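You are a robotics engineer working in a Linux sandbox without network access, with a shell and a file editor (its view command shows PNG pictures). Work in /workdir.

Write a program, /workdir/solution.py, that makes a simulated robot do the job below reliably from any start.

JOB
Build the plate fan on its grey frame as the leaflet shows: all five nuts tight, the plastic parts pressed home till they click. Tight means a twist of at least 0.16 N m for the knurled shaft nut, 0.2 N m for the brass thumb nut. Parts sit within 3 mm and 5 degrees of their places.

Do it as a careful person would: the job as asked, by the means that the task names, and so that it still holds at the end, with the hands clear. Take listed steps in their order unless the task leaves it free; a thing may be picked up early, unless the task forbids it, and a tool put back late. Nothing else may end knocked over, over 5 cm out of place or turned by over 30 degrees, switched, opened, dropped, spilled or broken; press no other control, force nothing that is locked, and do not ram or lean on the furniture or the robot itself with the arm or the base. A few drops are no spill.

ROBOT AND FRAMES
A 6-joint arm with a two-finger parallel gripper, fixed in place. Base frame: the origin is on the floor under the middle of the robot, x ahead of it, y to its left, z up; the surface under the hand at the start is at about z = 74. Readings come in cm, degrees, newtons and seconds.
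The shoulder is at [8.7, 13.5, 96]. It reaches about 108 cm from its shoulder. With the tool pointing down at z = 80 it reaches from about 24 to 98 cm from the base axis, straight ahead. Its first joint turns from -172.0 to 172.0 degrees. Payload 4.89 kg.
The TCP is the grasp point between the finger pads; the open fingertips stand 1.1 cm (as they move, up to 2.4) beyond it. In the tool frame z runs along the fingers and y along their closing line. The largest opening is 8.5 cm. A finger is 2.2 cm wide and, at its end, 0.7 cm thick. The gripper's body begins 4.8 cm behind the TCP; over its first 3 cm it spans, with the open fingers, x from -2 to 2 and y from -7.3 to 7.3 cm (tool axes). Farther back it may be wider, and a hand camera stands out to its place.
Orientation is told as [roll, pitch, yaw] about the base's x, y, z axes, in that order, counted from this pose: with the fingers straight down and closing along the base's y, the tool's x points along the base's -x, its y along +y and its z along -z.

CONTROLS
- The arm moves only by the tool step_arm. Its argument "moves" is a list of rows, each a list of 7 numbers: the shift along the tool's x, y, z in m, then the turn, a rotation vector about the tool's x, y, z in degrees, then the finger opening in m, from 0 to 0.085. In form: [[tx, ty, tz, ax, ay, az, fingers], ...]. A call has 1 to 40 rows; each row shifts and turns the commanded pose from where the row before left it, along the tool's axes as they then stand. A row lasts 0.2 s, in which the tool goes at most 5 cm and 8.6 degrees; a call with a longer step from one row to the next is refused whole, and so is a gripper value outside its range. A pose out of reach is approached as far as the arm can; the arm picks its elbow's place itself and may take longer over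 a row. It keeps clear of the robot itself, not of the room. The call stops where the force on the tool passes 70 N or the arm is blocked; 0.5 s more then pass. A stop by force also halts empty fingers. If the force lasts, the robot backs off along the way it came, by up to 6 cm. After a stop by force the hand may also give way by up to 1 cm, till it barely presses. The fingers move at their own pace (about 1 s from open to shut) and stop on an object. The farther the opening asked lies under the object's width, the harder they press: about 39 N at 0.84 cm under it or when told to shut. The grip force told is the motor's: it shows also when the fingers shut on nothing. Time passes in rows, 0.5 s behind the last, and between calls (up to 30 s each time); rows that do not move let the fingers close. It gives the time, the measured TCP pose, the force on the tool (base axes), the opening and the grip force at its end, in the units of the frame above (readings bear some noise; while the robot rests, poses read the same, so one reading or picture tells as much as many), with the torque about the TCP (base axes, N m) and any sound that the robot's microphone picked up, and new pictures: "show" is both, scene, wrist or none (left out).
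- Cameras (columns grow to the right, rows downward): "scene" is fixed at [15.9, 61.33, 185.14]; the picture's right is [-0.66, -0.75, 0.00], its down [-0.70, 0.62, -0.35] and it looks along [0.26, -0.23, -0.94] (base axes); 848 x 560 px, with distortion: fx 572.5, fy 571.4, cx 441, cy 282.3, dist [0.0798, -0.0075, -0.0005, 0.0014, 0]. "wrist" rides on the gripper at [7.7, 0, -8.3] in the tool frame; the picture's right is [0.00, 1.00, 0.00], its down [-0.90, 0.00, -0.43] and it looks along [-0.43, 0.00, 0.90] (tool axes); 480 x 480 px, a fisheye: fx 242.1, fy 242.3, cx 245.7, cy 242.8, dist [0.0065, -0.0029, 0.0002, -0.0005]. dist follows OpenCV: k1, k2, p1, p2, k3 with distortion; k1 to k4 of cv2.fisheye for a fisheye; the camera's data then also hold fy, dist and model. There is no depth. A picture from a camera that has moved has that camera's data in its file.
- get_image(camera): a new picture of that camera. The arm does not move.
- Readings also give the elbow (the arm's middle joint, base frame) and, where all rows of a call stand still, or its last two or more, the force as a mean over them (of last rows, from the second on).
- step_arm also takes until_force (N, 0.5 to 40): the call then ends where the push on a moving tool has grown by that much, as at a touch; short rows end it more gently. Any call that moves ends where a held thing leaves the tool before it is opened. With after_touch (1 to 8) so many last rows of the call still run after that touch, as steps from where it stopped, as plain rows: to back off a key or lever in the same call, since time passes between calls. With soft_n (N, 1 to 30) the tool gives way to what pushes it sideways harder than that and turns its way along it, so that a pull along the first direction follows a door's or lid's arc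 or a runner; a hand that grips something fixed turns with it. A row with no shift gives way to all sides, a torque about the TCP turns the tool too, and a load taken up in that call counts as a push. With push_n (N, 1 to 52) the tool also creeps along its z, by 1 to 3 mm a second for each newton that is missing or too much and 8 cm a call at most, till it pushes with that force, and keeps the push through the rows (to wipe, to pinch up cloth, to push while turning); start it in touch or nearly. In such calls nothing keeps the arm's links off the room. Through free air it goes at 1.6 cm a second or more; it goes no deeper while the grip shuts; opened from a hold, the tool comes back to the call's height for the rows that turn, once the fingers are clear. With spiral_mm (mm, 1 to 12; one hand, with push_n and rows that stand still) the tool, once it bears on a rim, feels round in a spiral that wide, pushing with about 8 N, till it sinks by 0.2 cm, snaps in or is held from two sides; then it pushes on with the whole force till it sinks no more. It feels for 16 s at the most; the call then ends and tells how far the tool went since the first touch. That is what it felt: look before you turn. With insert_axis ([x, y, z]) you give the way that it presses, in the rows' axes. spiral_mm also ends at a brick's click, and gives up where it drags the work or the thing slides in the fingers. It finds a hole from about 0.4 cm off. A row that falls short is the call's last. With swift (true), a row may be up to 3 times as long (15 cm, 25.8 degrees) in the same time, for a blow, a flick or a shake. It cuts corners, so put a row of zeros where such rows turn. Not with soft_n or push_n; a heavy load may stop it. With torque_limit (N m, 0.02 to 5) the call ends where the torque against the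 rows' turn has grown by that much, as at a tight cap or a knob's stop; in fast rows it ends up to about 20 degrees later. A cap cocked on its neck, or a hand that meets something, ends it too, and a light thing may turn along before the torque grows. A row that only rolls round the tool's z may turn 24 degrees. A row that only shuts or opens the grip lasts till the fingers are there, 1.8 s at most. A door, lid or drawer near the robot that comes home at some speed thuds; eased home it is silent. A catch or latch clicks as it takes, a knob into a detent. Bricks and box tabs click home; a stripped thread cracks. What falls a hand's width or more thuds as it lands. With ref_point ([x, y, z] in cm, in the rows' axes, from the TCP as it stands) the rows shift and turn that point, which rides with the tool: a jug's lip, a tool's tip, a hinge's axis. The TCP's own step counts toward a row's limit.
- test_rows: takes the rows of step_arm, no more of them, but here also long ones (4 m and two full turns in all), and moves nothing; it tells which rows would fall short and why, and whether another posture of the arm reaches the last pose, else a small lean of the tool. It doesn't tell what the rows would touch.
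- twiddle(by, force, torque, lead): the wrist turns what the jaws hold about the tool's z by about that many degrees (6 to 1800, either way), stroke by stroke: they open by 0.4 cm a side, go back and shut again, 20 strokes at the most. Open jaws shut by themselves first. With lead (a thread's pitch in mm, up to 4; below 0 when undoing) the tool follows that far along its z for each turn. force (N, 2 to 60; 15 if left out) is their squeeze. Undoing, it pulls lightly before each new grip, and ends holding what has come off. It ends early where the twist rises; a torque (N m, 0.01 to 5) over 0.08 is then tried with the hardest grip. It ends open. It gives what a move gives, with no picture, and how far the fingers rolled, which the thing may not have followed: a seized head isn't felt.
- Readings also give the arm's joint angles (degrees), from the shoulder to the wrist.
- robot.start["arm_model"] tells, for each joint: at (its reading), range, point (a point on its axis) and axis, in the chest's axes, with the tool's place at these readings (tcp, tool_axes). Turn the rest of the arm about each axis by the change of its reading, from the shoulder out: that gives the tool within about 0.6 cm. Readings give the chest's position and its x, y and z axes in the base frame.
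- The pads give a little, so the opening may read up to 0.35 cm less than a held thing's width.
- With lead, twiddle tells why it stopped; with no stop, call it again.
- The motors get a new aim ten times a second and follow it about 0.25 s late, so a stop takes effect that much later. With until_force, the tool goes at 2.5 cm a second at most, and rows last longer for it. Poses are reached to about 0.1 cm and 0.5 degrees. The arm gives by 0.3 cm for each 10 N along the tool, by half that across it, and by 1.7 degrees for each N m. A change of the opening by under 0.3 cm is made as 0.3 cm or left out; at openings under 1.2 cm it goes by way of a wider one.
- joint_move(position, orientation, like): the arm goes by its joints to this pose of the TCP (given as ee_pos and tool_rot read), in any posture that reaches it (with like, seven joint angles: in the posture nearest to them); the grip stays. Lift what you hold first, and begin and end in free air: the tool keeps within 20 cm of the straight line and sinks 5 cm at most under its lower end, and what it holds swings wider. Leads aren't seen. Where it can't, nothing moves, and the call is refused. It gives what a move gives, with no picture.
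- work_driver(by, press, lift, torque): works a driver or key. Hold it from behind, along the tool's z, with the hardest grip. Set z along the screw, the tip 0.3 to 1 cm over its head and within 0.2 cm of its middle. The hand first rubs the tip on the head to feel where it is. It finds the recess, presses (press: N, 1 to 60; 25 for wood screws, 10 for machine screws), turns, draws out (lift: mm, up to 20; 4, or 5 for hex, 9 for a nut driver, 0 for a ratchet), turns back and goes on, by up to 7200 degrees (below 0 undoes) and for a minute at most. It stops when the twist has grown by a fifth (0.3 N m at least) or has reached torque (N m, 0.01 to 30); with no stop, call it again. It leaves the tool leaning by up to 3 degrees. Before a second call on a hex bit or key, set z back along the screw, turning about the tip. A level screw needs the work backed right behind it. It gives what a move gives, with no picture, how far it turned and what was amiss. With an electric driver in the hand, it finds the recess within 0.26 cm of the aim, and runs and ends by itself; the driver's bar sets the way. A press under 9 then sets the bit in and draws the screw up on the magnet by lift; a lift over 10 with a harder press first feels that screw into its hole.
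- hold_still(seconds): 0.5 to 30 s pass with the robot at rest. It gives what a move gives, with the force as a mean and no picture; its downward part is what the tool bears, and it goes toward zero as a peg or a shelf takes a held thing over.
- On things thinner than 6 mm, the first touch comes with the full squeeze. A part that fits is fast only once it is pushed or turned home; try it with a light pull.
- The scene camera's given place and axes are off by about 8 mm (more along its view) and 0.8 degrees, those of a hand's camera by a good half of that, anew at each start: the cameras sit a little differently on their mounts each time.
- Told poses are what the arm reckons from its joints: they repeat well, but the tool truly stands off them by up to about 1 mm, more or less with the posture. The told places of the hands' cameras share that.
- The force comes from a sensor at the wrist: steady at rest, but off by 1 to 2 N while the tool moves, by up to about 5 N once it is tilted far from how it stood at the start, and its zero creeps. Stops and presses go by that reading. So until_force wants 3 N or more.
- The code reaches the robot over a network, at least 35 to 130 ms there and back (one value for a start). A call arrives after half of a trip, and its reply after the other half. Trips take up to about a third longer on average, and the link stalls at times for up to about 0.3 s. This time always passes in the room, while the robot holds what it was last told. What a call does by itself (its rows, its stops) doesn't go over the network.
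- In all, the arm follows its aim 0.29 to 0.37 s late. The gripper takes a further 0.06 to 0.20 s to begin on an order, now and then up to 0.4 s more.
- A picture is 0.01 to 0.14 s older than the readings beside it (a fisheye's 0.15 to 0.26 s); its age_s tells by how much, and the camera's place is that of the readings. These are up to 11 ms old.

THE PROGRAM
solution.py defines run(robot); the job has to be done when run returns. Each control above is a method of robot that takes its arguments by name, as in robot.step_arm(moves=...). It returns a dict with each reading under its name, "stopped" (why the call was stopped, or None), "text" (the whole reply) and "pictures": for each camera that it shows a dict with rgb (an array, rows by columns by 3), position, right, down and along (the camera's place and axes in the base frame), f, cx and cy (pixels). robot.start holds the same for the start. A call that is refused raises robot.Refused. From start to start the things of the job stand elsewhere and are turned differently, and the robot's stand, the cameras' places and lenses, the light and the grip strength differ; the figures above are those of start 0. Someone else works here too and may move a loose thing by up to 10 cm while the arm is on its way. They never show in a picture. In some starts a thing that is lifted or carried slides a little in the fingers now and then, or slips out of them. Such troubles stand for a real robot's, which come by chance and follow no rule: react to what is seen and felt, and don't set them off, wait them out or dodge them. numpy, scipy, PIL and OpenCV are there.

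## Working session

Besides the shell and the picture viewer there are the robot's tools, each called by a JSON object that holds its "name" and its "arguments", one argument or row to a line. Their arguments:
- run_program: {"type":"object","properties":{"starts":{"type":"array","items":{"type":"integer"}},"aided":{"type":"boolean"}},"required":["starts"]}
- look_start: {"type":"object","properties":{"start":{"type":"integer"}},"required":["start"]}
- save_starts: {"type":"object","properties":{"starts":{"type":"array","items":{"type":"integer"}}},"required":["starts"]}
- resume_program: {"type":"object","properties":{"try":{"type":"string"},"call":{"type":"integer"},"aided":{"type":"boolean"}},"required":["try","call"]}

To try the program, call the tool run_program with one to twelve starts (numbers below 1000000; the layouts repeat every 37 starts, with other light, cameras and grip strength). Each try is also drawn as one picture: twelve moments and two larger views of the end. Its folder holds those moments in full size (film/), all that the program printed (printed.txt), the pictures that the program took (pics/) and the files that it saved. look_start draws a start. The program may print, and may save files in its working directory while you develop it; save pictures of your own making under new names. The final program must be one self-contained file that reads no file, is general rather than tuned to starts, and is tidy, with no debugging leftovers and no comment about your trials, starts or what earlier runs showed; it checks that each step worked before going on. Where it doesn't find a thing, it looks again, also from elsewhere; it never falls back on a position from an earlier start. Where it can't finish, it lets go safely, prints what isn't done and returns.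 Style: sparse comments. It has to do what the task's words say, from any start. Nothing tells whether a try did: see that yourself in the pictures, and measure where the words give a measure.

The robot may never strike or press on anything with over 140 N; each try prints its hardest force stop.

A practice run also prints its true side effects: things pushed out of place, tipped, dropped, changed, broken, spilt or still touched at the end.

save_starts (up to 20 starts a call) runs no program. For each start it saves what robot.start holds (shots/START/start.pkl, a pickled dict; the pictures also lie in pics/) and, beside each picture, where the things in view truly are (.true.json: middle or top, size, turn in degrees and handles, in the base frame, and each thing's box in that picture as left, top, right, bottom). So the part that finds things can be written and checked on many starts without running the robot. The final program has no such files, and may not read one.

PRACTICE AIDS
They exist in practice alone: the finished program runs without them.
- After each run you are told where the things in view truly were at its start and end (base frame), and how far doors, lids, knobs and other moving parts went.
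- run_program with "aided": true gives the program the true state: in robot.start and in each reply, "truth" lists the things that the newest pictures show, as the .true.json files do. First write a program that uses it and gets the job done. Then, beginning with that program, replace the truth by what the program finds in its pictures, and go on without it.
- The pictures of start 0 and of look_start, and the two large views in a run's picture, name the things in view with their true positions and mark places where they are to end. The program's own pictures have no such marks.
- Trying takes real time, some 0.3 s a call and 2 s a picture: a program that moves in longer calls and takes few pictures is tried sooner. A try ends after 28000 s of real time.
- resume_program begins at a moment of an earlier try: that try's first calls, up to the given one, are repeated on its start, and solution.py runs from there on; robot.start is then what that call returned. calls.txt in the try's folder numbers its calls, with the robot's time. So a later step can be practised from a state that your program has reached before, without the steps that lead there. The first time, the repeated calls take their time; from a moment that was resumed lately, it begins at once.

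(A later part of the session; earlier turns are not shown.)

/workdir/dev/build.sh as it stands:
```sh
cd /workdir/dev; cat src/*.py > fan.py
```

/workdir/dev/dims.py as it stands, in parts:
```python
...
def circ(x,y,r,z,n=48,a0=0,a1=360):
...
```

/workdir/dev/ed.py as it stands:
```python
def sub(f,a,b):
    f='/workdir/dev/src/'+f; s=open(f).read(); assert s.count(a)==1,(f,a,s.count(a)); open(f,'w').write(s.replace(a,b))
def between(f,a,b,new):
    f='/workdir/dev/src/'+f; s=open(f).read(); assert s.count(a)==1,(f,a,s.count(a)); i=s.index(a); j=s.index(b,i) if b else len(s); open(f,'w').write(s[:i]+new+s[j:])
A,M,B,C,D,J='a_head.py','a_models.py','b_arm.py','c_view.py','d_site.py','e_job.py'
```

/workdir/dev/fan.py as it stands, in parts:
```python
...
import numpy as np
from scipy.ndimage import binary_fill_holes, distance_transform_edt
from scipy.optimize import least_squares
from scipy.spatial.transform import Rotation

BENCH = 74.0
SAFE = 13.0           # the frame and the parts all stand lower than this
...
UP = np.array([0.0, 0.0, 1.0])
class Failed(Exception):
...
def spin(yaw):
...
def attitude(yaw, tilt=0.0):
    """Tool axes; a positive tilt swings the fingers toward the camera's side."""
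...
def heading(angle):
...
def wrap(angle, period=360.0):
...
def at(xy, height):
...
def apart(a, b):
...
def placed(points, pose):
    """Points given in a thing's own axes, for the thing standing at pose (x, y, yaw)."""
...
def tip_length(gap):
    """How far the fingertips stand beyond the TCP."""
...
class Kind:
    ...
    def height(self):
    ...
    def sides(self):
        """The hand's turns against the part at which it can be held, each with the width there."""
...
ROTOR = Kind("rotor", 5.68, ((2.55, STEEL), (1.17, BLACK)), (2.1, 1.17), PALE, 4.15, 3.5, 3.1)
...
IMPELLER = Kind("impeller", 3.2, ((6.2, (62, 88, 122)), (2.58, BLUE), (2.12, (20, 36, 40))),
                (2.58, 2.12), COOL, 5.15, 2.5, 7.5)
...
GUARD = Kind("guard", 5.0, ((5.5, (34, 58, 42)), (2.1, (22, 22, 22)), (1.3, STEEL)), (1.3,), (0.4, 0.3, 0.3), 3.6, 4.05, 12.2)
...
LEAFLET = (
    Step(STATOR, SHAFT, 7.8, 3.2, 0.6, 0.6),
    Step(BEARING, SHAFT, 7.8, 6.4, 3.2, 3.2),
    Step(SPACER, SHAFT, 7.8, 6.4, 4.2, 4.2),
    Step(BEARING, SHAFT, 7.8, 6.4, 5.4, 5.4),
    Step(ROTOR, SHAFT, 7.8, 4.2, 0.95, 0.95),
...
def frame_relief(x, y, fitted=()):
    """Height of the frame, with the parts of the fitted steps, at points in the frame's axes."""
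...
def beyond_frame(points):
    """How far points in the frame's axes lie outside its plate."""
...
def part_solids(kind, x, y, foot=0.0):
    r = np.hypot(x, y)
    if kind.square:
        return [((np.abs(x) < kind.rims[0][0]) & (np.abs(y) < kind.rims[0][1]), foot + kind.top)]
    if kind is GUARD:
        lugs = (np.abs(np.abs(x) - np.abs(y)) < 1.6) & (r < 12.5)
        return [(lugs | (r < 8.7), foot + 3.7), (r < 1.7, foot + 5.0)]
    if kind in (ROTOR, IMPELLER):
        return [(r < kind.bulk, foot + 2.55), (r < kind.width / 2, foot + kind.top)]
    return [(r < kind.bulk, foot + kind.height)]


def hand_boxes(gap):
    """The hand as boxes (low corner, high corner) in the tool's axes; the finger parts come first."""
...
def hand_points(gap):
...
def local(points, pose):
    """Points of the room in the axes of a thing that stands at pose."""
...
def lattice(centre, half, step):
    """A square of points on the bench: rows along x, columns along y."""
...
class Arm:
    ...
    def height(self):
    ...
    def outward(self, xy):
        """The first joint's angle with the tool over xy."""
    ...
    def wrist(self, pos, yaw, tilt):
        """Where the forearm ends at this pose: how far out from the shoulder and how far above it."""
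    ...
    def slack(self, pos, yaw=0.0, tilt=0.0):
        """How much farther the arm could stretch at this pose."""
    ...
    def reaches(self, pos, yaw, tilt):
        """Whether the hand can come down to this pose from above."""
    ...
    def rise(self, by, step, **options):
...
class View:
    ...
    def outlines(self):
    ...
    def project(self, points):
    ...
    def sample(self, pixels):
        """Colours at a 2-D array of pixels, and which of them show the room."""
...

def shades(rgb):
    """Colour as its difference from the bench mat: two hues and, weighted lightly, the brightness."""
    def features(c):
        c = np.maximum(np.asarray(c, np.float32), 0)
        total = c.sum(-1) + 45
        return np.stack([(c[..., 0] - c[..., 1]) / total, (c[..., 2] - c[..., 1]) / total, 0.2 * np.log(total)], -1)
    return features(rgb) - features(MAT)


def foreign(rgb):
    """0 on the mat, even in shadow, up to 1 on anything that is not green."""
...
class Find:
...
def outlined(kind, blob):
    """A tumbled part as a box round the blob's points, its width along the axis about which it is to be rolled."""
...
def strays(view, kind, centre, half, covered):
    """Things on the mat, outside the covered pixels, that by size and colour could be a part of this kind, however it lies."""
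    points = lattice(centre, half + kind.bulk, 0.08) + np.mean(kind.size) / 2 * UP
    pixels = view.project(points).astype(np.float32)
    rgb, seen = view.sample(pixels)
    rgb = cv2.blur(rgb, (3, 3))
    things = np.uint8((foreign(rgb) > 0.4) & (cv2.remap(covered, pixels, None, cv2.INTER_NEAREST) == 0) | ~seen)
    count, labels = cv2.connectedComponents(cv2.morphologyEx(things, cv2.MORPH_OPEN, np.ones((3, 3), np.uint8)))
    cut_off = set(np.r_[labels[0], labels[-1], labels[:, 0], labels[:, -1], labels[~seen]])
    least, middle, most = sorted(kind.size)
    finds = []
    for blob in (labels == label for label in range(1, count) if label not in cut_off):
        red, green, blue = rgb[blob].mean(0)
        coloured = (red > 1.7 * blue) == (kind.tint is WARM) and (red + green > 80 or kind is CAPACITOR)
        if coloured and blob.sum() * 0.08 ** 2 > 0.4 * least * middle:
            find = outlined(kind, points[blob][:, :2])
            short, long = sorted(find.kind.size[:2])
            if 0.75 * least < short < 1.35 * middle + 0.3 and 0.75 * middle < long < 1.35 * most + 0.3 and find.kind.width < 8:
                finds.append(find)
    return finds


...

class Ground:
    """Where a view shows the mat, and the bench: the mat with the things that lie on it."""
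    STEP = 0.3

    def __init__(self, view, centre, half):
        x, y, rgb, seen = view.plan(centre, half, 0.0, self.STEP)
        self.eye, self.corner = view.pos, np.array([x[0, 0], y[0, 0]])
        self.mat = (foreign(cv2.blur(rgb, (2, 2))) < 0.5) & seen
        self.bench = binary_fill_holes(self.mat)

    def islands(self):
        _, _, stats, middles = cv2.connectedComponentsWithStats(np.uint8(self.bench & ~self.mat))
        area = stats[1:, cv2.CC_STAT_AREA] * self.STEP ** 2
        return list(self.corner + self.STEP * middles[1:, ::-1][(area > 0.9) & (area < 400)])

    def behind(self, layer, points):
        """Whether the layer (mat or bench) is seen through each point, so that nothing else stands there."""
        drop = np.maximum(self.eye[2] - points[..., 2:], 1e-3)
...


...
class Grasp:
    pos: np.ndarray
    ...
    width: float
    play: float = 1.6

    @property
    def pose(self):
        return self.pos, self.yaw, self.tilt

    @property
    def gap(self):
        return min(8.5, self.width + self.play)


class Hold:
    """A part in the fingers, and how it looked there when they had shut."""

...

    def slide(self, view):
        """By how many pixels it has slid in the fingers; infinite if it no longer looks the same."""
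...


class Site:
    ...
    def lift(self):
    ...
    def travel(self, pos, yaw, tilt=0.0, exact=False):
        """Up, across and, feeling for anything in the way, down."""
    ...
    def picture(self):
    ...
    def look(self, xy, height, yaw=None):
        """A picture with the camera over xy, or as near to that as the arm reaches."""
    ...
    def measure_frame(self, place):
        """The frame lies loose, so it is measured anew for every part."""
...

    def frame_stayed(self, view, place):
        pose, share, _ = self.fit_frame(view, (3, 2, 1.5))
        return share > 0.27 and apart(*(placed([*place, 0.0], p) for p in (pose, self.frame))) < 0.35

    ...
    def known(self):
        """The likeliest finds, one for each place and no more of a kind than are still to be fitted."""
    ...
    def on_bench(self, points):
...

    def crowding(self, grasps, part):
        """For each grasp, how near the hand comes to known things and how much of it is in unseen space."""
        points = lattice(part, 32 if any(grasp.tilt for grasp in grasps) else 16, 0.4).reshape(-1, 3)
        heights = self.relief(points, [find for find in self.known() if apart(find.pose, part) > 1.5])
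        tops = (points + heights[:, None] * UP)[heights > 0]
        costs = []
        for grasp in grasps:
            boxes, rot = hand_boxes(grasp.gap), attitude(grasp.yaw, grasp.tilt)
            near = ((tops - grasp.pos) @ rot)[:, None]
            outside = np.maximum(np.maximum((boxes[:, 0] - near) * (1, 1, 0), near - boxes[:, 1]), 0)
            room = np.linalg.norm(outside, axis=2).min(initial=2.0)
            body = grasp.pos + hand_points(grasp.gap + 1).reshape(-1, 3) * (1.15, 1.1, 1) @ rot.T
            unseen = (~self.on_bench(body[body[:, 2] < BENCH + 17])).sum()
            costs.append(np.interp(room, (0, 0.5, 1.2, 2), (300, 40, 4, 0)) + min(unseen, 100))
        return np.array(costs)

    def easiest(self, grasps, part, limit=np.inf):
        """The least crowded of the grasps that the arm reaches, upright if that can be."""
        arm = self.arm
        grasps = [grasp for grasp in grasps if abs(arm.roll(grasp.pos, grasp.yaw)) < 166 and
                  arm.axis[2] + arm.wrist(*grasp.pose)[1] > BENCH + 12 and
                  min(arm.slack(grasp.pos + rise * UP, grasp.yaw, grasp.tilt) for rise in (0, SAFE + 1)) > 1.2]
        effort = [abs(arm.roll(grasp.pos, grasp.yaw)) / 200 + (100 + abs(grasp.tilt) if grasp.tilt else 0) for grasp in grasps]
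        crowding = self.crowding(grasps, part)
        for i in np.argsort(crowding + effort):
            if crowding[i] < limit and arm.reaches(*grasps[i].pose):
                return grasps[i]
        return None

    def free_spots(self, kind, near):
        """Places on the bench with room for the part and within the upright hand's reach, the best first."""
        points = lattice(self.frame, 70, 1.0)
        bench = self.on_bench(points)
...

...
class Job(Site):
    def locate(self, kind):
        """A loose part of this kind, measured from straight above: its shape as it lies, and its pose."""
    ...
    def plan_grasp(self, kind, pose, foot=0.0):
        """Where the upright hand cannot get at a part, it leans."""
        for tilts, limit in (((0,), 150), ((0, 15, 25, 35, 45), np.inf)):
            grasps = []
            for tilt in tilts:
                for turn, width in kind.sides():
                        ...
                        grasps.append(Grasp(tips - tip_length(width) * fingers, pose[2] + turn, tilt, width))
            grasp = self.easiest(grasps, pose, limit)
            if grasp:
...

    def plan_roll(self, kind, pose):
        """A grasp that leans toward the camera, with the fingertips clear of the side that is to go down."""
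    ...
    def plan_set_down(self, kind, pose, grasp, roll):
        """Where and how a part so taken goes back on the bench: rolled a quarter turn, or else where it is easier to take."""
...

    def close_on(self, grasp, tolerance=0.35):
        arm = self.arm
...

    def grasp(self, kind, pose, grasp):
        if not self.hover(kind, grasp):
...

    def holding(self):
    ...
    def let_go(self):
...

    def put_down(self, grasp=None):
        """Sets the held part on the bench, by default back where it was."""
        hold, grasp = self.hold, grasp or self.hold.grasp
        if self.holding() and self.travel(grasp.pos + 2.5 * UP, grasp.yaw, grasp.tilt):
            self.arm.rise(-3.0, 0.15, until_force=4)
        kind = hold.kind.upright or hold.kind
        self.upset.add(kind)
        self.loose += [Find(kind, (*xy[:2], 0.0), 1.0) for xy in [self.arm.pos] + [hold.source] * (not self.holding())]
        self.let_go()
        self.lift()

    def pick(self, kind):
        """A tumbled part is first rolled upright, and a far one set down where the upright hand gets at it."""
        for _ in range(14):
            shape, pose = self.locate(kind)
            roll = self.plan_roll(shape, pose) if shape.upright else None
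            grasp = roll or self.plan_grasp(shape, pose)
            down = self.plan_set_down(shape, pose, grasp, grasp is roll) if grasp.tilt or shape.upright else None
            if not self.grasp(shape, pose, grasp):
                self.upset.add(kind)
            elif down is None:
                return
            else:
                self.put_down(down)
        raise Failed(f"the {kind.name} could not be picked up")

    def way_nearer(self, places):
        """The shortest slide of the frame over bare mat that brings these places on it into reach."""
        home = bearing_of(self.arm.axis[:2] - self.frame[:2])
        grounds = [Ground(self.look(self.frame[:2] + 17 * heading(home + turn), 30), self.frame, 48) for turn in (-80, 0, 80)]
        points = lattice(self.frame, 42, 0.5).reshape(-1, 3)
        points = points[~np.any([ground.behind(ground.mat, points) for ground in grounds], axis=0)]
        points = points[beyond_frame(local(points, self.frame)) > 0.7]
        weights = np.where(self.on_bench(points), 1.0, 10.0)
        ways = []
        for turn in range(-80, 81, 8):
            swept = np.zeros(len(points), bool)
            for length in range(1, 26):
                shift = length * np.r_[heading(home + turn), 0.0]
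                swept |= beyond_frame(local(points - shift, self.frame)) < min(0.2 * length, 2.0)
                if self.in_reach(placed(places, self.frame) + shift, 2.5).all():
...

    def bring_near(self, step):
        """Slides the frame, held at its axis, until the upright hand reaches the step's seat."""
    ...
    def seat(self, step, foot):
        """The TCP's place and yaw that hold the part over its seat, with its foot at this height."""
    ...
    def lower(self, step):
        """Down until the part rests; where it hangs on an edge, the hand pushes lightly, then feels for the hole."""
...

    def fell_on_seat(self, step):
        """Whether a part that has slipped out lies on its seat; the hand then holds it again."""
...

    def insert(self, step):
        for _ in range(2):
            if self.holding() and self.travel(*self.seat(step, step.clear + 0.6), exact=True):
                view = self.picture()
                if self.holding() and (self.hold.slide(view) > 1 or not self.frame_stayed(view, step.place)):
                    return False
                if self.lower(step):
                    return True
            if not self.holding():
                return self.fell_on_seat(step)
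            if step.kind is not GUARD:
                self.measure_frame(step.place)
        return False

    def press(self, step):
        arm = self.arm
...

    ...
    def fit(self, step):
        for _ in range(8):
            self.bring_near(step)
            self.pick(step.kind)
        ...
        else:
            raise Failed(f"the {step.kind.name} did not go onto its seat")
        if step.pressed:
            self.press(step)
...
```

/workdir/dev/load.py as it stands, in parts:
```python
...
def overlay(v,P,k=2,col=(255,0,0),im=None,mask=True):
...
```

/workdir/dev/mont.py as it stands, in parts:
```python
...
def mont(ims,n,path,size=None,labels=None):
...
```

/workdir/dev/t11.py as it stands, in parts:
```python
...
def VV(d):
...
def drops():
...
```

View /workdir/a.png

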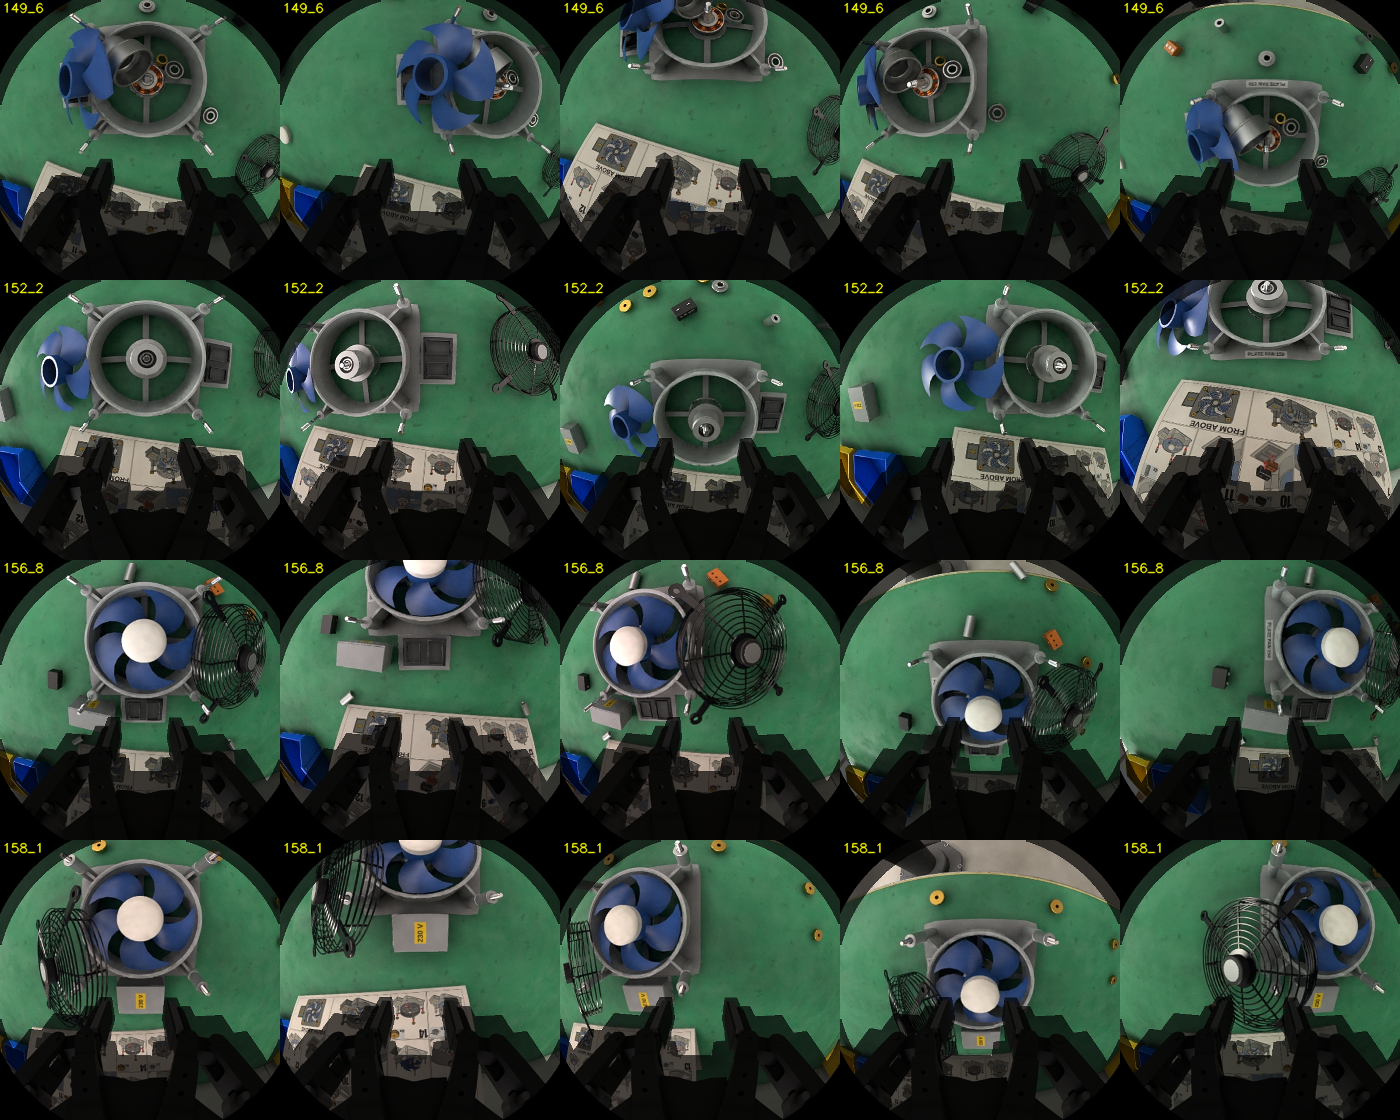

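```bash
cd /workdir/dev; cat > t14.py <<'E'
from t11 import *
from scipy.optimize import minimize
K={q.kind.name:q.kind for q in LEAFLET}
def hub_marks(view, kind):
    rgb = cv2.GaussianBlur(view.rgb, (0, 0), 0.7)
    if kind is GUARD:
        dark = np.clip((130 - rgb.sum(2)) / 50, 0, 1)
        return np.dstack([foreign(rgb) * (1 - dark), dark * foreign(rgb+np.float32((6,0,0)))])
    blue = cv2.dilate(np.uint8(rgb[..., 2] > 1.15 * rgb[..., 1] + 4), np.ones((5, 5), np.uint8))
    return np.dstack([view.outlines() * blue] * 2)
def find_hub(views, kind, centre):
    radii = (1.1, 1.5) if kind is GUARD else (2.12, 2.58)
    marks = [(hub_marks(view, kind) - 0.3) * view.usable[..., None] for view in views]
    def seen(points):
        return sum(cv2.remap(np.float32(mark), np.float32(view.project(points)), None, cv2.INTER_LINEAR) for view, mark in zip(views, marks))
    def circles(lean):
        level = np.c_[heading(np.arange(0, 360, 15)).T, np.zeros(24)]
        return np.multiply.outer(radii, Rotation.from_rotvec([*lean, 0.0], degrees=True).apply(level))
    grid = lattice(centre, 25, 0.25)
    space = np.array([seen(grid + height * UP) for height in np.arange(0, 16, 0.25)])
    space = np.ascontiguousarray(np.moveaxis(space, (0, 3), (3, 0)))
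    starts = []
    for lean in np.indices((9, 9)).reshape(2, -1).T * 12 - 48:
        if np.hypot(*lean) < 52:
            score = sum(layer[11 + i:i - 12, 11 + j:j - 12, 11 + k:k - 12:2] for layer, circle in zip(space, circles(lean))
                        for i, j, k in np.round(circle / 0.25).astype(int))
            i, j, k = np.unravel_index(score.argmax(), score.shape)
            starts.append((score.max(), [*grid[i + 11, j + 11] + (2 * k + 11) * 0.25 * UP, *lean / 25]))
    def misfit(state):
        rings = seen(state[:3] + circles(25 * state[3:]))
        return -(rings[0, :, 0] + rings[1, :, 1]).mean() / 2
    fits = [minimize(misfit, start, method="Nelder-Mead", options=dict(initial_simplex=start + 0.3 * np.eye(6, 5))) for _, start in sorted(starts)[-6:]]
    best = min(fits, key=lambda fit: fit.fun)
    return best.x[:3], 25 * best.x[3:], -best.fun, circles
if __name__=='__main__':
  ims=[];lab=[]
  for D in drops():
    q=D['q']; kind=K[D['name']]
    if kind not in(IMPELLER,GUARD): continue
    for w in ('after','before'):
        vs=[VV(d) for d in D[w]]; t=time.time(); c,lean,sc,circ=find_hub(vs,kind,D['fr'])
        n=Rotation.from_rotvec([*lean,0],degrees=True).apply(UP); mid=c-n*kind.top/2
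        print(D['id'],w,kind.name,f'score {sc:.2f} err',(mid-q['centre']).round(1),f'lean {np.hypot(*lean):.0f} true {q["tilt"]}',f'{time.time()-t:.1f}s')
        if w=='after':
            v=min(vs,key=lambda v:apart(v.pos,q['centre'])); ims.append(overlay(v,(c+circ(lean)).reshape(-1,3))[:640,100:860]); lab.append(D['id'])
  mont(ims,4,'/workdir/a.png',(380,320),lab)
E
python3 t14.py
```

```text
148_7 after impeller score 3.06 err [-0.1  0.2 -0.1] lean 12 true 11 4.0s
148_7 before impeller score 2.01 err [ 0.2 -7.5  0.8] lean 37 true 11 3.2s
149_6 after impeller score 2.57 err [-0.1  0.   0. ] lean 37 true 38 3.6s
149_6 before impeller score 1.95 err [  4.  -13.3  -4.4] lean 38 true 38 4.0s
152_2 after impeller score 2.83 err [ 0.2  0.1 -0.3] lean 21 true 20 3.7s
152_2 before impeller score 2.15 err [-3.  -5.3 -2.2] lean 1 true 20 3.5s
152_4 after impeller score 2.65 err [ 0.2  0.2 -0. ] lean 16 true 14 3.7s
152_4 before impeller score 2.86 err [ 0.8 -9.2 -4.2] lean 22 true 14 3.4s
153_1 after impeller score 3.10 err [ 0.1  0.2 -0.2] lean 15 true 13 4.0s
153_1 before impeller score 2.47 err [ 2.1 -6.3 -2.4] lean 52 true 13 3.6s
156_8 after guard score 1.69 err [ -0.2 -20.1  -2.5] lean 44 true 21 3.6s
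156_8 before guard score 1.66 err [ -0.3 -19.8  -2.4] lean 49 true 21 2.9s
157_6 after guard score 1.85 err [-5.  -1.5 -7.8] lean 38 true 9 3.0s
157_6 before guard score 1.89 err [ 1.3 -9.  -5.6] lean 82 true 9 3.0s
158_1 after guard score 1.62 err [-5.8  6.1 -4.7] lean 53 true 37 2.9s
158_1 before guard score 1.73 err [-5.1  6.8 -4.1] lean 47 true 37 3.3s
```

```bash
cd /workdir/dev; cat > t14b.py <<'E'
from t14 import *
ims=[];lab=[]
for D in drops():
    if D['name']!='guard': continue
    q=D['q']
    for d in sorted(D['after'],key=lambda d:apart(VV(d).pos,q['centre']))[:2]:
        v=VV(d); u=v.project(np.add(q['centre'],(0,0,2))).astype(int); sl=np.s_[max(0,u[1]-70):u[1]+70,max(0,u[0]-70):u[0]+70]
        m=hub_marks(v,GUARD); ims+= [v.rgb.clip(0,255)[sl],np.dstack([m[...,0],m[...,1],0*m[...,0]])[sl]*255]; lab+=[D['id']]*2
mont(ims,4,'/workdir/a.png',300,lab)
E
python3 t14b.py
```

```text
(no output)
```

View /workdir/a.png

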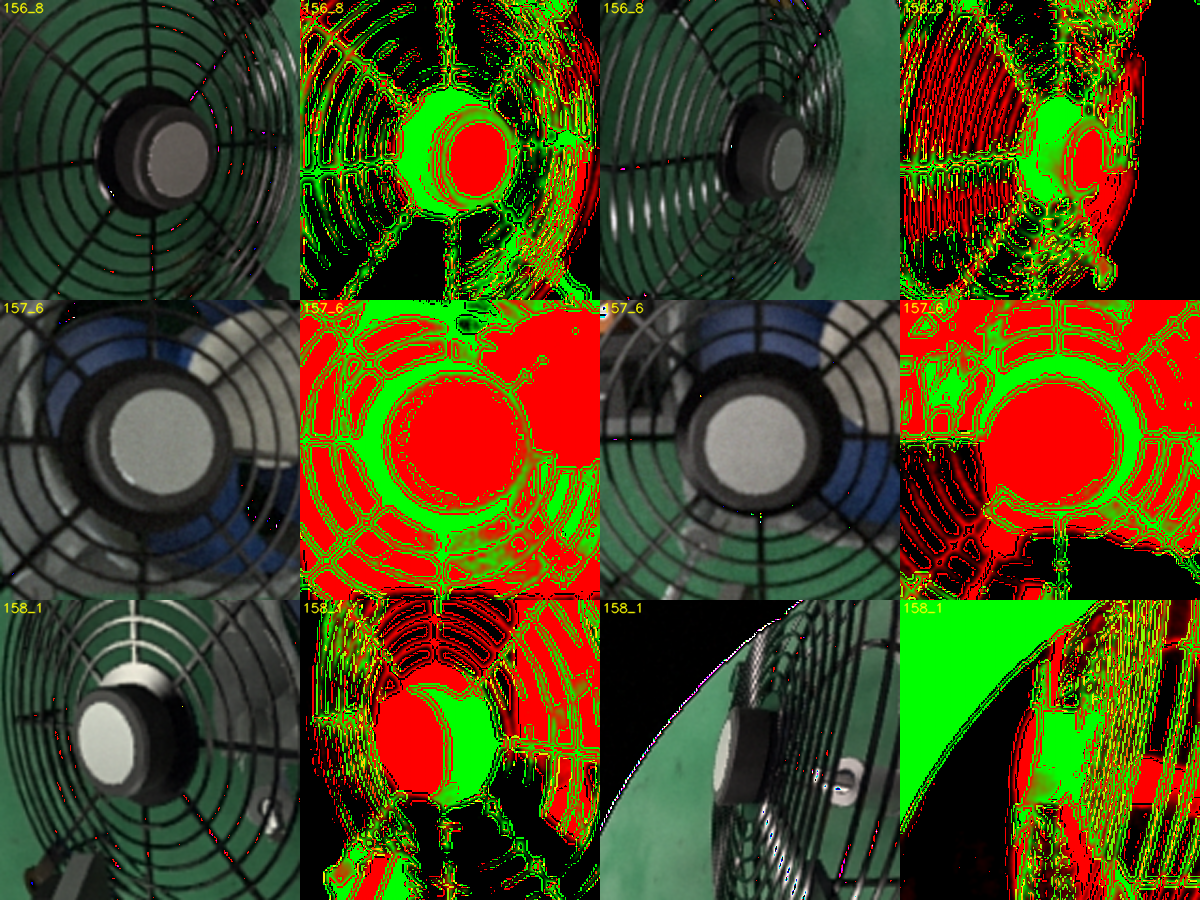

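```bash
cd /workdir/dev; python3 - <<'E'
s=open('t14.py').read()
s=s.replace('''        dark = np.clip((130 - rgb.sum(2)) / 50, 0, 1)
        return np.dstack([foreign(rgb) * (1 - dark), dark * foreign(rgb+np.float32((6,0,0)))])
''','''        level = np.clip(np.log((rgb.mean(2) + 1) / 75), -0.5, 0.6)
        grey = np.clip(0.9 - 2.5 * np.ptp(rgb, axis=2) / (rgb.mean(2) + 20), -0.3, 0.5)
        return np.dstack([grey + level, grey - level])
''').replace("[(hub_marks(view, kind) - 0.3)","[(hub_marks(view, kind) - 0.5)")
s=s.replace("return best.x[:3], 25 * best.x[3:], -best.fun, circles","rings=best.x[:3]+circles(25*best.x[3:]); n=sum(v.sample(v.project(rings))[1].mean() for v in views); print('  views %.1f per view %.2f'%(n,-best.fun/n))\n    return best.x[:3], 25 * best.x[3:], -best.fun, circles")
open('t14.py','w').write(s)
E
python3 t14.py
```

```text
  views 5.0 per view 0.41
148_7 after impeller score 2.06 err [-0.1  0.2 -0.1] lean 12 true 11 3.6s
  views 3.8 per view 0.34
148_7 before impeller score 1.30 err [ 0.3 -7.9  0.4] lean 40 true 11 3.2s
  views 4.4 per view 0.38
149_6 after impeller score 1.69 err [-0.1  0.   0. ] lean 37 true 38 3.4s
  views 4.2 per view 0.23
149_6 before impeller score 0.95 err [  4.3 -13.9  -4.3] lean 56 true 38 3.7s
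  views 4.6 per view 0.42
152_2 after impeller score 1.92 err [ 0.1  0.1 -0.3] lean 21 true 20 3.8s
  views 3.3 per view 0.45
152_2 before impeller score 1.49 err [-3.  -5.3 -2.2] lean 1 true 20 3.7s
  views 4.2 per view 0.43
152_4 after impeller score 1.81 err [ 0.2  0.2 -0. ] lean 16 true 14 4.3s
  views 4.6 per view 0.42
152_4 before impeller score 1.94 err [ 0.8 -9.2 -4.2] lean 22 true 14 4.1s
  views 4.8 per view 0.45
153_1 after impeller score 2.14 err [ 0.1  0.2 -0.2] lean 16 true 13 3.6s
  views 4.8 per view 0.31
153_1 before impeller score 1.49 err [ 1.1 -5.7 -1.9] lean 46 true 13 3.6s
  views 3.0 per view 0.30
156_8 after guard score 0.90 err [ 0.1 -0.   0. ] lean 19 true 21 3.8s
  views 4.0 per view 0.16
156_8 before guard score 0.64 err [  3.9 -20.2  -2.3] lean 47 true 21 3.7s
  views 4.0 per view 0.49
157_6 after guard score 1.97 err [ 0.1 -0.1  0.1] lean 12 true 9 4.1s
  views 2.9 per view 0.41
157_6 before guard score 1.19 err [-4.8 27.5 -6.6] lean 4 true 9 3.7s
  views 3.9 per view 0.17
158_1 after guard score 0.68 err [ 0.  -0.3 -0.2] lean 32 true 37 4.0s
  views 4.0 per view 0.14
158_1 before guard score 0.56 err [-0.3  6.6 -4.3] lean 42 true 37 3.9s
```

```bash
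cd /workdir/dev; cp -r src src_v4; cat > /tmp/e1.py <<'E'
from ed import *
sub(A,"from scipy.ndimage import binary_fill_holes, distance_transform_edt\nfrom scipy.optimize import least_squares\n","from scipy.ndimage import binary_fill_holes, distance_transform_edt, label\nfrom scipy.optimize import least_squares, minimize\n")
sub(M,"""    if kind in (ROTOR, IMPELLER):
        return [(r < kind.bulk, foot + 2.55), (r < kind.width / 2, foot + kind.top)]
""","""    if kind in (ROTOR, IMPELLER):
        skirt = 0.55 if kind is IMPELLER and foot else 2.55    # things sink this deep between the fitted blades
        return [(r < kind.bulk, foot + skirt), (r < kind.width / 2, foot + kind.top)]
""")
sub(C,"""    for blob in (labels == label for label in range(1, count) if label not in cut_off):""","""    for blob in (labels == i for i in range(1, count) if i not in cut_off):""")
sub(C,"""class Ground:
""",'''def arrivals(before, after):
    """Where the later of two maps shows a thing, not blue and not a mere shadow, that the earlier does not."""
    before, after = (cv2.GaussianBlur(np.maximum(rgb, 0), (0, 0), 1) + 10 for rgb in (before, after))
    thing = (foreign(after - 10) > 0.4) & (after[..., 2] < 1.3 * after[..., 0] + 5)
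    gain = np.log(after / before)
    level = gain.mean(2)
    changed = np.linalg.norm(np.sqrt(after) - np.sqrt(before), axis=2) > 1.0
    unshaded = (np.ptp(gain, axis=2) > 0.2) | (level > 0.15) | (np.hypot(*np.gradient(level)) > 0.035)
    both = np.ones(thing.shape, np.uint8)
    for mask, hole in ((changed, 12), (unshaded, 30)):
        mask = cv2.morphologyEx(np.uint8(mask & thing), cv2.MORPH_CLOSE, disc(2))
        both &= binary_fill_holes(mask) & (distance_transform_edt(1 - mask) < hole)
    return cv2.morphologyEx(both, cv2.MORPH_OPEN, disc(2))


def carve(before, after, points, levels, relief):
    """The space over these points of the frame that two or more views show newly filled, and none empty."""
    flat = lattice((2.0, 0.0), 30, 0.12) - BENCH * UP
    filled, empty = np.zeros((2, len(levels), *relief.shape), int)
    for pair in zip(before, after):
        (old, seen_old), (new, seen_new) = (view.sample(view.project(placed(flat, frame))) for view, frame in pair)
        layers = np.dstack([seen_old & seen_new, arrivals(old, new)])
        eye = local(pair[1][0].pos, pair[1][1])
        for k, level in reversed(list(enumerate(levels))):
            cells = np.float32(eye + (points - eye) * eye[2] / (eye[2] - level) - flat[0, 0])[..., 1::-1] / 0.12
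            seen, arrived = np.moveaxis(cv2.remap(layers, cells, None, cv2.INTER_NEAREST), 2, 0)
            filled[k] += seen & arrived
            empty[k] += seen > arrived
            for hidden in (np.floor(cells[relief >= level]) + corner for corner in np.ndindex(2, 2)):
                layers[(*np.clip(hidden, 0, len(flat) - 1).astype(int).T[::-1], 0)] = 0
    return (filled >= 2) & (empty == 0) & (levels[:, None, None] > relief + 0.1)


def find_fallen(kind, before, after, fitted):
    """Points in the frame's axes of the level section through a part that has fallen into, onto or against it."""
    points, levels = lattice((2.0, 0.0), 18, 0.2) - BENCH * UP, np.arange(0.3, 12.5, 0.2)
    relief = frame_relief(points[..., 0], points[..., 1], [step for step in fitted if step.kind is not GUARD])
    space = carve(before, after, points, levels, relief) & (beyond_frame(points) < 4.5)
    if not space.any():
        return None
    pieces = label(space)[0]
    depth = 0.2 * distance_transform_edt(np.pad(space, ((0, 1), (0, 0), (0, 0))))[:-1]
    body = pieces == pieces.flat[depth.argmax()]
    if depth.max() < 0.3 * min(kind.size) or body.sum() * 0.2 ** 3 < 0.4 * np.prod(kind.size):
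        return None
    k, i, j = np.argwhere(body & (depth > 0.8 * depth.max())).mean(0).round().astype(int)
    section = points[cv2.morphologyEx(np.uint8(body[k]), cv2.MORPH_OPEN, disc(int(1.25 * min(kind.size)))) > 0]
    section = section[np.linalg.norm(section - points[i, j], axis=1) < 0.55 * np.linalg.norm(kind.size)]
    return section + levels[k] * UP if len(section) > 12 else None


def hub_votes(kind, views):
    """For points of the room, how well all views agree that they are on the inner or the outer circle of the hub's top."""
    marks = []
    for view, _ in views:
        rgb = cv2.GaussianBlur(view.rgb, (0, 0), 0.7)
        if kind is GUARD:
            level = np.clip(np.log((rgb.mean(2) + 1) / 75), -0.5, 0.6)
            grey = np.clip(0.9 - 2.5 * np.ptp(rgb, axis=2) / (rgb.mean(2) + 20), -0.3, 0.5)
            mark = np.dstack([grey + level, grey - level])
        else:
            blue = cv2.dilate(np.uint8(rgb[..., 2] > 1.15 * rgb[..., 1] + 4), disc(2))
            mark = np.dstack([view.outlines() * blue] * 2)
        marks.append(np.float32((mark - 0.5) * view.usable[..., None]))
    return lambda points: sum(cv2.remap(mark, np.float32(view.project(points)), None, cv2.INTER_LINEAR)
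                              for (view, _), mark in zip(views, marks))


def find_hub(kind, before, after):
    """The middle of the hub's top and the axis of an impeller or guard that has come to lean on the frame."""
    level = np.multiply.outer((1.1, 1.5) if kind is GUARD else (2.12, 2.58), [(*heading(a), 0.0) for a in range(0, 360, 15)])

    def axes(lean):
        return Rotation.from_rotvec([*lean, 0.0]).as_matrix().T

    def misfit(state, votes):
        return -np.trace(votes(state[:3] + level @ axes(state[3:])).mean(1)) / 2

    votes, frame = hub_votes(kind, after), after[0][1]
    grid = lattice(frame, 26, 0.25)
    space = np.moveaxis([votes(grid + height * UP) for height in np.arange(0, 17, 0.25)], (0, 3), (3, 0)).copy()
    starts = []
    for lean in (0.2 * np.subtract(cell, 4) for cell in np.ndindex(9, 9) if apart(cell, (4, 4)) < 4.3):
        score = sum(layer[11 + i:i - 12, 11 + j:j - 12, 11 + k:k - 12:2] for layer, circle in zip(space, level @ axes(lean))
                    for i, j, k in np.round(circle / 0.25).astype(int))
        i, j, k = np.unravel_index(score.argmax(), score.shape)
        starts.append((score.max(), [*grid[i + 11, j + 11] + (2 * k + 11) * 0.25 * UP, *lean]))
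    fits = [minimize(misfit, start, (votes,), "Nelder-Mead", options={"initial_simplex": start + 0.2 * np.eye(6, 5)})
            for _, start in sorted(starts)[-6:]]
    best = min(fits, key=lambda fit: fit.fun)
    if best.fun > min(misfit(best.x, hub_votes(kind, before)), 0.0) - 0.6 or beyond_frame(local(best.x[:3], frame)) > kind.bulk:
        return None
    return best.x[:3], axes(best.x[3:])[2]


class Ground:
''')
sub(C,"""def shades(rgb):
""",'''def disc(radius):
    return cv2.getStructuringElement(cv2.MORPH_ELLIPSE, (2 * radius + 1,) * 2)


def shades(rgb):
''')
sub(C,"""    play: float = 1.6

""","""    play: float = 1.6
    cost: float = 0.0

    @classmethod
    def over(cls, xy, tips, yaw, tilt, width, **more):
        \"\"\"With the fingertips' lowest edge at this height.\"\"\"
        fingers = attitude(yaw, tilt)[:, 2]
        middle = at(xy, tips + 1.1 * abs(heading(tilt)[1])) + fingers * (1, 1, 0)
        return cls(middle - tip_length(width) * fingers, yaw, tilt, width, **more)

""")
sub(C,"""class Hold:
""",'''def pinches(section, tips):
    """Grasps across the section of a fallen part; the narrow way, upright and in the middle is best."""
    grasps = []
    for yaw in range(0, 360, 10):
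        turned = section @ spin(yaw)
        middle, width = (turned.min(0) + turned.max(0)) / 2, np.ptp(turned[:, 1]) + 0.1
        grasps += [Grasp.over(spin(yaw) @ (middle + (shift, 0, 0)), tips, yaw, tilt, width, play=1.2,
                              cost=25 * width + abs(tilt) + 20 * abs(shift))
                   for tilt in (0, 12, -12, 24, -24) for shift in (0, 0.6, -0.6) if width < 7.5]
    return grasps


def hub_grasps(kind, top, axis):
    """Grasps that lean as the hub does."""
    grasps = []
    for yaw in range(0, 360, 5):
        tilt, askew = np.degrees(np.arcsin((axis @ spin(yaw))[:2]))
        if abs(askew) < 6:
            pos = top + (kind.tips - kind.top + tip_length(kind.width)) * axis
            grasps.append(Grasp(pos, yaw, tilt, kind.width, play=2.0, cost=5 * abs(askew)))
    return grasps


class Hold:
''')
sub(D,"""    def frame_stayed(self, view, place):
""",'''    def frame_views(self):
        """Pictures of the frame from five sides, each with the frame's pose."""
        views = []
        for place, turn in (((1, 0), 90), ((13, 0), 90), ((1, 12), 0), ((-11, 0), 90), ((1, -12), 0)):
            xy = placed([*place, 0.0], self.frame)
            out = self.arm.outward(xy)
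            views.append(self.look(xy, 30, out + wrap(self.frame[2] + turn - out, 180)))
        pose, share, _ = max(map(self.fit_frame, views), key=lambda fit: fit[2])
        return [(view, pose if share > 0.35 else self.frame.copy()) for view in views]

    def frame_stayed(self, view, place):
''')
between(D,"    def crowding(self, grasps, part):","    def free_spots",'''    def crowding(self, grasps, part):
        """For each grasp, how near the hand comes to known things and how much of it is in unseen space."""
        leaning = any(grasp.tilt for grasp in grasps)
        points = lattice(part, 32 if leaning else 16, 0.4).reshape(-1, 3)
        heights = self.relief(points, [find for find in self.known() if apart(find.pose, part) > 1.5])
        solid = np.vstack([(points + (heights[:, None] - down) * UP)[heights > down] for down in ((0, 2.5, 5) if leaning else (0,))])
        costs = []
        for grasp in grasps:
            boxes, rot = hand_boxes(grasp.gap), attitude(grasp.yaw, grasp.tilt)
            near = (solid - grasp.pos) @ rot
            near = near[(np.abs(near[:, :2]) < (12.5, 9.5)).all(1), None]
            aside = np.maximum(boxes[:, 0] - near, near - boxes[:, 1])[..., :2].max(2)
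            danger = (np.interp(aside, (-0.6, 0, 0.5, 1.2, 2), (500, 300, 40, 4, 0))
                      * np.interp(boxes[:, 1, 2] - near[..., 2], (-1.5, 0, 0.5, 3), (0, 0.1, 0.5, 1)))
            body = grasp.pos + hand_points(grasp.gap + 1).reshape(-1, 3) * (1.15, 1.1, 1) @ rot.T
            unseen = (~self.on_bench(body[body[:, 2] < BENCH + 17])).sum()
            costs.append(danger.max(initial=0.0) + min(unseen, 100))
        return np.array(costs)

    def easiest(self, grasps, part, limit=np.inf):
        """The least crowded and costly of the grasps that the arm reaches."""
        arm = self.arm
        grasps = [grasp for grasp in grasps if abs(arm.roll(grasp.pos, grasp.yaw)) < 166 and
                  arm.axis[2] + arm.wrist(*grasp.pose)[1] > BENCH + 12 and
                  min(arm.slack(grasp.pos + rise * UP, grasp.yaw, grasp.tilt) for rise in (0, SAFE + 1)) > 1.2]
        crowding = self.crowding(grasps, part)
        for i in np.argsort(crowding + [abs(arm.roll(grasp.pos, grasp.yaw)) / 200 + grasp.cost for grasp in grasps]):
            if crowding[i] < limit and arm.reaches(*grasps[i].pose):
                return grasps[i]
        return None

''')
between(J,"            grasps = []\n            for tilt in tilts:","            grasp = self.easiest(grasps, pose, limit)",'''            grasps = [Grasp.over(pose, foot + kind.tips, pose[2] + turn, tilt, width, cost=tilt and 100 + tilt)
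                      for tilt in tilts for turn, width in kind.sides() if width < kind.width + 0.1 or tilt and width < 7]
''')
between(J,"    def close_on(self, grasp, tolerance=0.35):","    def grasp(self",'''    def shut(self, grasp, tolerance):
        self.arm.fingers(grasp.width - tolerance - 1.15)
        if abs(self.arm.gap - grasp.width) < min(tolerance, grasp.width / 2):
            return True
        self.arm.fingers(grasp.gap)
        return False

    def close_on(self, grasp, tolerance=0.35):
        return self.arm.rise(grasp.pos[2] - self.arm.pos[2], 0.3, until_force=5) and self.shut(grasp, tolerance)

''')
between(J,"    def put_down(self, grasp=None):","    def way_nearer",'''    def put_down(self, grasp=None):
        """Sets the held part on the bench, by default back where it was; False if it has slipped out."""
        hold, grasp = self.hold, grasp or self.hold.grasp
        if self.holding() and self.travel(grasp.pos + 4.5 * UP, grasp.yaw, grasp.tilt):
            self.arm.rise(-7.0, 0.18, until_force=4)
        kind, held = hold.kind.upright or hold.kind, self.holding()
        self.upset.add(kind)
        self.loose += [Find(kind, (*xy[:2], 0.0), 1.0) for xy in [self.arm.pos] + [hold.source] * (not held)]
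        self.let_go()
        self.lift()
        return held

    def pick(self, kind):
        """A tumbled part is first rolled upright, and a far one set down where the upright hand gets at it."""
        for _ in range(14):
            shape, pose = self.locate(kind)
            roll = self.plan_roll(shape, pose) if shape.upright else None
            grasp = roll or self.plan_grasp(shape, pose)
            down = self.plan_set_down(shape, pose, grasp, grasp is roll) if grasp.tilt or shape.upright else None
            if not self.grasp(shape, pose, grasp):
                self.upset.add(kind)
            elif down is None:
                return True
            elif not self.put_down(down):
                return False
        raise Failed(f"the {kind.name} could not be picked up")

    def fallen(self, kind, before):
        """A part that lies in, on or against the frame: its shape, its pose and the grasps for it."""
        after = self.frame_views()
        self.frame = after[0][1]
        if kind in (IMPELLER, GUARD):
            hub = find_hub(kind, before, after)
            return hub and (kind, np.r_[hub[0][:2], 0.0], hub_grasps(kind, *hub))
        section = find_fallen(kind, before, after, self.fitted)
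        if section is None:
            return None
        x, y, z = section.mean(0)
        floor = frame_relief(x, y, self.fitted)
        section = placed(section, self.frame)
        find = outlined(kind, section[:, :2])
        return find.kind, np.array(find.pose), pinches(section, max(z - 1.2, floor * (floor < z) + 0.15))

    def fish(self, kind, before):
        """Takes a part that has slipped into or onto the frame out again, and sets it on the mat."""
        arm, tried = self.arm, []
        for _ in range(8):
            fallen = self.fallen(kind, before)
            if fallen is None:
                return
            shape, pose, grasps = fallen
            for grasp in grasps:
                grasp.cost += 120 * sum(abs(wrap(grasp.yaw - old.yaw, 180)) < 25 and abs(grasp.tilt) == abs(old.tilt) for old in tried)
            grasp = self.easiest(grasps, pose)
            if grasp is None:
                return
            tried.append(grasp)
            down = self.plan_set_down(shape, pose, Grasp.over(pose, shape.tips, grasp.yaw, 0.0, grasp.width), False)
            arm.fingers(grasp.gap)
            self.travel(at(grasp.pos, SAFE + 8), grasp.yaw, grasp.tilt, exact=True)
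            if not arm.rise(grasp.pos[2] - arm.pos[2], 0.3, until_force=4):
                arm.rise(0.3, 0.3)
            if arm.pos[2] < grasp.pos[2] + 2.5 and self.shut(grasp, 1.2):
                self.hold = Hold(shape, pose, grasp, arm, self.picture())
                if arm.rise(SAFE, 0.35, until_force=8):
                    self.loose = [find for find in self.loose if apart(find.pose, pose) > 2]
                    self.put_down(down)
                else:
                    arm.rise(grasp.pos[2] - arm.pos[2], 0.3, until_force=12)
                    self.let_go()

''')
between(J,"    def fell_on_seat(self, step):","    def press(self, step):",'''    def insert(self, step):
        self.arm.heard = ""
        for _ in range(2):
            if self.holding() and self.travel(*self.seat(step, step.clear + 0.6), exact=True):
                view = self.picture()
                if not self.holding() or self.hold.slide(view) > 1 or not self.frame_stayed(view, step.place):
                    return False
                if self.lower(step):
                    return True
            if self.holding() and step.kind is not GUARD:
                self.measure_frame(step.place)
        return False

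''')
between(J,"        for _ in range(8):\n            self.bring_near(step)","        else:\n            raise Failed(f\"the {step.kind.name} did not go onto",'''        before = None
        for _ in range(10):
            self.bring_near(step)
            before = before or self.frame_views()
            picked = self.pick(step.kind)
            if picked and self.insert(step):
                break
            if not picked or not self.put_down():
                self.fish(step.kind, before)
''')
E
python3 /tmp/e1.py 2>&1 || PYTHONPATH=. python3 /tmp/e1.py; sh build.sh
cat > t15.py <<'E'
from t11 import *
K={q.kind.name:q.kind for q in LEAFLET}
for D in drops():
    q=D['q']; kind=K[D['name']]
    if q is None: continue
    p=local(np.array(q['centre']),D['fr']); inside=beyond_frame(p)<2.5
    b,a=([(VV(d),d['frame']) for d in D[w]] for w in('before','after')); t=time.time()
    if kind in(IMPELLER,GUARD):
        h=find_hub(kind,b,a); print(D['id'],kind.name,inside,h and ((h[0]-h[1]*kind.top/2-q['centre']).round(1),round(np.degrees(np.arccos(h[1][2]))),q['tilt'])); continue
    s=find_fallen(kind,b,a,LEAFLET[:D['stage']])
    if s is None:
        if inside: print(D['id'],kind.name,'MISSED')
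        continue
    c,(l,w),yaw=cv2.minAreaRect(np.float32(s[:,:2]))
    print(D['id'],kind.name,'IN' if inside else 'out',f'err {apart(c,p):.1f} z {s[0,2]:.1f} true {p[2]:.1f} size {l:.1f}x{w:.1f} {time.time()-t:.1f}s')
E
python3 t15.py
```

```text
Traceback (most recent call last):
  File "/tmp/e1.py", line 1, in <module>
    from ed import *
ModuleNotFoundError: No module named 'ed'
148_1 stator IN err 0.3 z 2.1 true 2.6 size 3.6x6.0 1.7s
148_3 spacer IN err 0.2 z 1.1 true 0.6 size 2.1x1.8 1.8s
148_4 bearing IN err 0.2 z 0.9 true 0.5 size 3.4x3.1 1.6s
148_5 shaft nut IN err 0.3 z 1.1 true 0.8 size 2.6x3.2 1.4s
148_6 rotor IN err 0.7 z 3.5 true 2.8 size 7.6x5.2 1.4s
148_7 impeller True (array([-0.1,  0.2, -0.1]), 12, 11)
149_1 bearing IN err 0.2 z 1.3 true 0.5 size 3.0x2.8 1.3s
149_2 spacer IN err 0.2 z 1.1 true 1.0 size 2.0x1.8 1.2s
149_3 bearing IN err 0.6 z 0.9 true 0.9 size 4.0x4.2 1.4s
149_4 shaft nut out err 0.3 z 0.9 true 0.7 size 2.2x2.6 1.4s
149_5 rotor IN err 0.4 z 3.3 true 5.5 size 7.2x6.8 1.5s
149_6 impeller True (array([-0.1,  0. , -0. ]), 37, 38)
150_1 bearing IN err 0.1 z 0.7 true 0.5 size 3.0x3.2 1.5s
150_2 shaft nut IN err 0.0 z 1.5 true 1.1 size 2.2x2.6 1.6s
150_3 rotor IN err 0.5 z 4.7 true 6.1 size 6.8x6.4 1.8s
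151_1 rotor IN err 0.5 z 3.9 true 5.7 size 6.5x6.8 1.5s
152_2 impeller False (array([ 0.2,  0.1, -0.3]), 22, 20)
152_3 shaft nut IN err 0.2 z 1.5 true 1.0 size 2.7x2.7 1.4s
152_4 impeller True (array([ 0.2,  0.2, -0. ]), 16, 14)
153_1 impeller True (array([-0.1,  0.3, -0.1]), 17, 13)
154_1 nose cap IN err 0.0 z 7.3 true 6.6 size 5.1x4.9 1.4s
154_2 terminal block IN err 0.7 z 1.9 true 2.1 size 2.2x1.2 1.5s
154_3 capacitor out err 0.8 z 1.9 true 1.0 size 2.6x2.1 1.8s
154_5 sleeve IN err 0.1 z 5.1 true 4.7 size 1.8x3.5 1.9s
154_6 sleeve IN err 0.1 z 5.5 true 5.7 size 3.6x1.9 1.8s
154_7 sleeve IN err 0.1 z 0.9 true 0.8 size 3.7x1.6 1.7s
154_8 sleeve out err 0.1 z 0.9 true 0.8 size 3.8x1.7 1.9s
155_1 nose cap out err 1.7 z 1.9 true 1.0 size 2.4x4.8 1.8s
155_3 capacitor IN err 0.1 z 5.3 true 5.3 size 3.8x3.0 1.6s
155_4 cover out err 1.8 z 1.3 true 2.2 size 8.0x5.0 1.3s
155_6 sleeve IN err 0.4 z 5.5 true 5.7 size 2.0x2.8 1.8s
156_1 terminal block IN err 0.0 z 1.1 true 0.9 size 3.4x3.1 1.4s
156_4 sleeve IN err 0.0 z 0.9 true 0.8 size 1.5x3.8 1.4s
156_7 cover out err 0.1 z 2.9 true 2.7 size 8.2x5.0 1.8s
156_8 guard False (array([ 0.1, -0. ,  0. ]), 19, 21)
157_2 sleeve IN err 0.1 z 1.5 true 1.2 size 1.7x3.8 1.8s
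157_4 sleeve out err 0.1 z 0.9 true 0.8 size 3.9x1.5 1.7s
157_5 sleeve out err 14.4 z 1.7 true 0.8 size 2.8x3.3 1.7s
157_6 guard True (array([ 0.1, -0.1,  0.1]), 12, 9)
158_1 guard True (array([ 0.1, -0.3, -0.3]), 31, 37)
```

```bash
cd /workdir/dev; python3 t13.py | grep -E "rotor|stator|149_3|cap"; python3 t12.py | grep -E "rotor|stator|149_3|cap"
```

```text
148_1 stator IN err 0.2 z 2.2 true 2.6 size 3.4x6.0 vol 1.4 depth 1.4
148_6 rotor IN err 0.7 z 3.5 true 2.8 size 7.6x5.2 vol 1.1 depth 0.9
149_3 bearing IN err 0.7 z 1.0 true 0.9 size 3.7x4.3 vol 3.2 depth 2.9
149_5 rotor IN err 0.4 z 4.8 true 5.5 size 5.9x7.1 vol 1.3 depth 0.9
150_3 rotor IN err 0.5 z 4.7 true 6.1 size 6.8x6.4 vol 1.3 depth 1.0
151_1 rotor IN err 0.2 z 3.9 true 5.7 size 6.1x6.5 vol 1.4 depth 0.9
154_1 nose cap IN err 0.0 z 7.2 true 6.6 size 5.1x4.9 vol 2.3 depth 2.0
155_3 capacitor IN err 0.2 z 4.4 true 5.3 size 3.7x2.3 vol 2.0 depth 0.9
148_1 stator IN err 1.1 z 1.5 true 2.6 range [0.3 8.9] size 8.4x7.7 vol 147.6 of 64
148_6 rotor IN err 1.7 z 1.1 true 2.8 range [ 0.3 10.9] size 7.6x9.8 vol 295.0 of 218
149_3 bearing IN err 0.7 z 0.7 true 0.9 range [0.3 4.3] size 4.6x4.8 vol 32.8 of 10
149_5 rotor IN err 1.6 z 3.5 true 5.5 range [ 0.3 10.9] size 13.6x9.0 vol 441.1 of 218
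150_3 rotor IN err 1.3 z 5.7 true 6.1 range [ 0.3 10.9] size 8.2x8.6 vol 397.4 of 218
151_1 rotor IN err 0.8 z 3.1 true 5.7 range [ 0.3 10.9] size 14.9x8.1 vol 411.9 of 218
154_1 nose cap IN err 0.8 z 5.7 true 6.6 range [ 0.5 10.9] size 6.9x5.5 vol 124.5 of 54
154_3 capacitor out err 0.5 z 1.7 true 1.0 range [0.3 7.3] size 2.8x2.8 vol 18.8 of 18
155_1 nose cap out err 2.5 z 2.9 true 1.0 range [0.3 7.9] size 4.2x1.8 vol 35.4 of 54
155_3 capacitor IN err 0.2 z 5.7 true 5.3 range [0.3 9.1] size 4.5x3.6 vol 37.2 of 18
```

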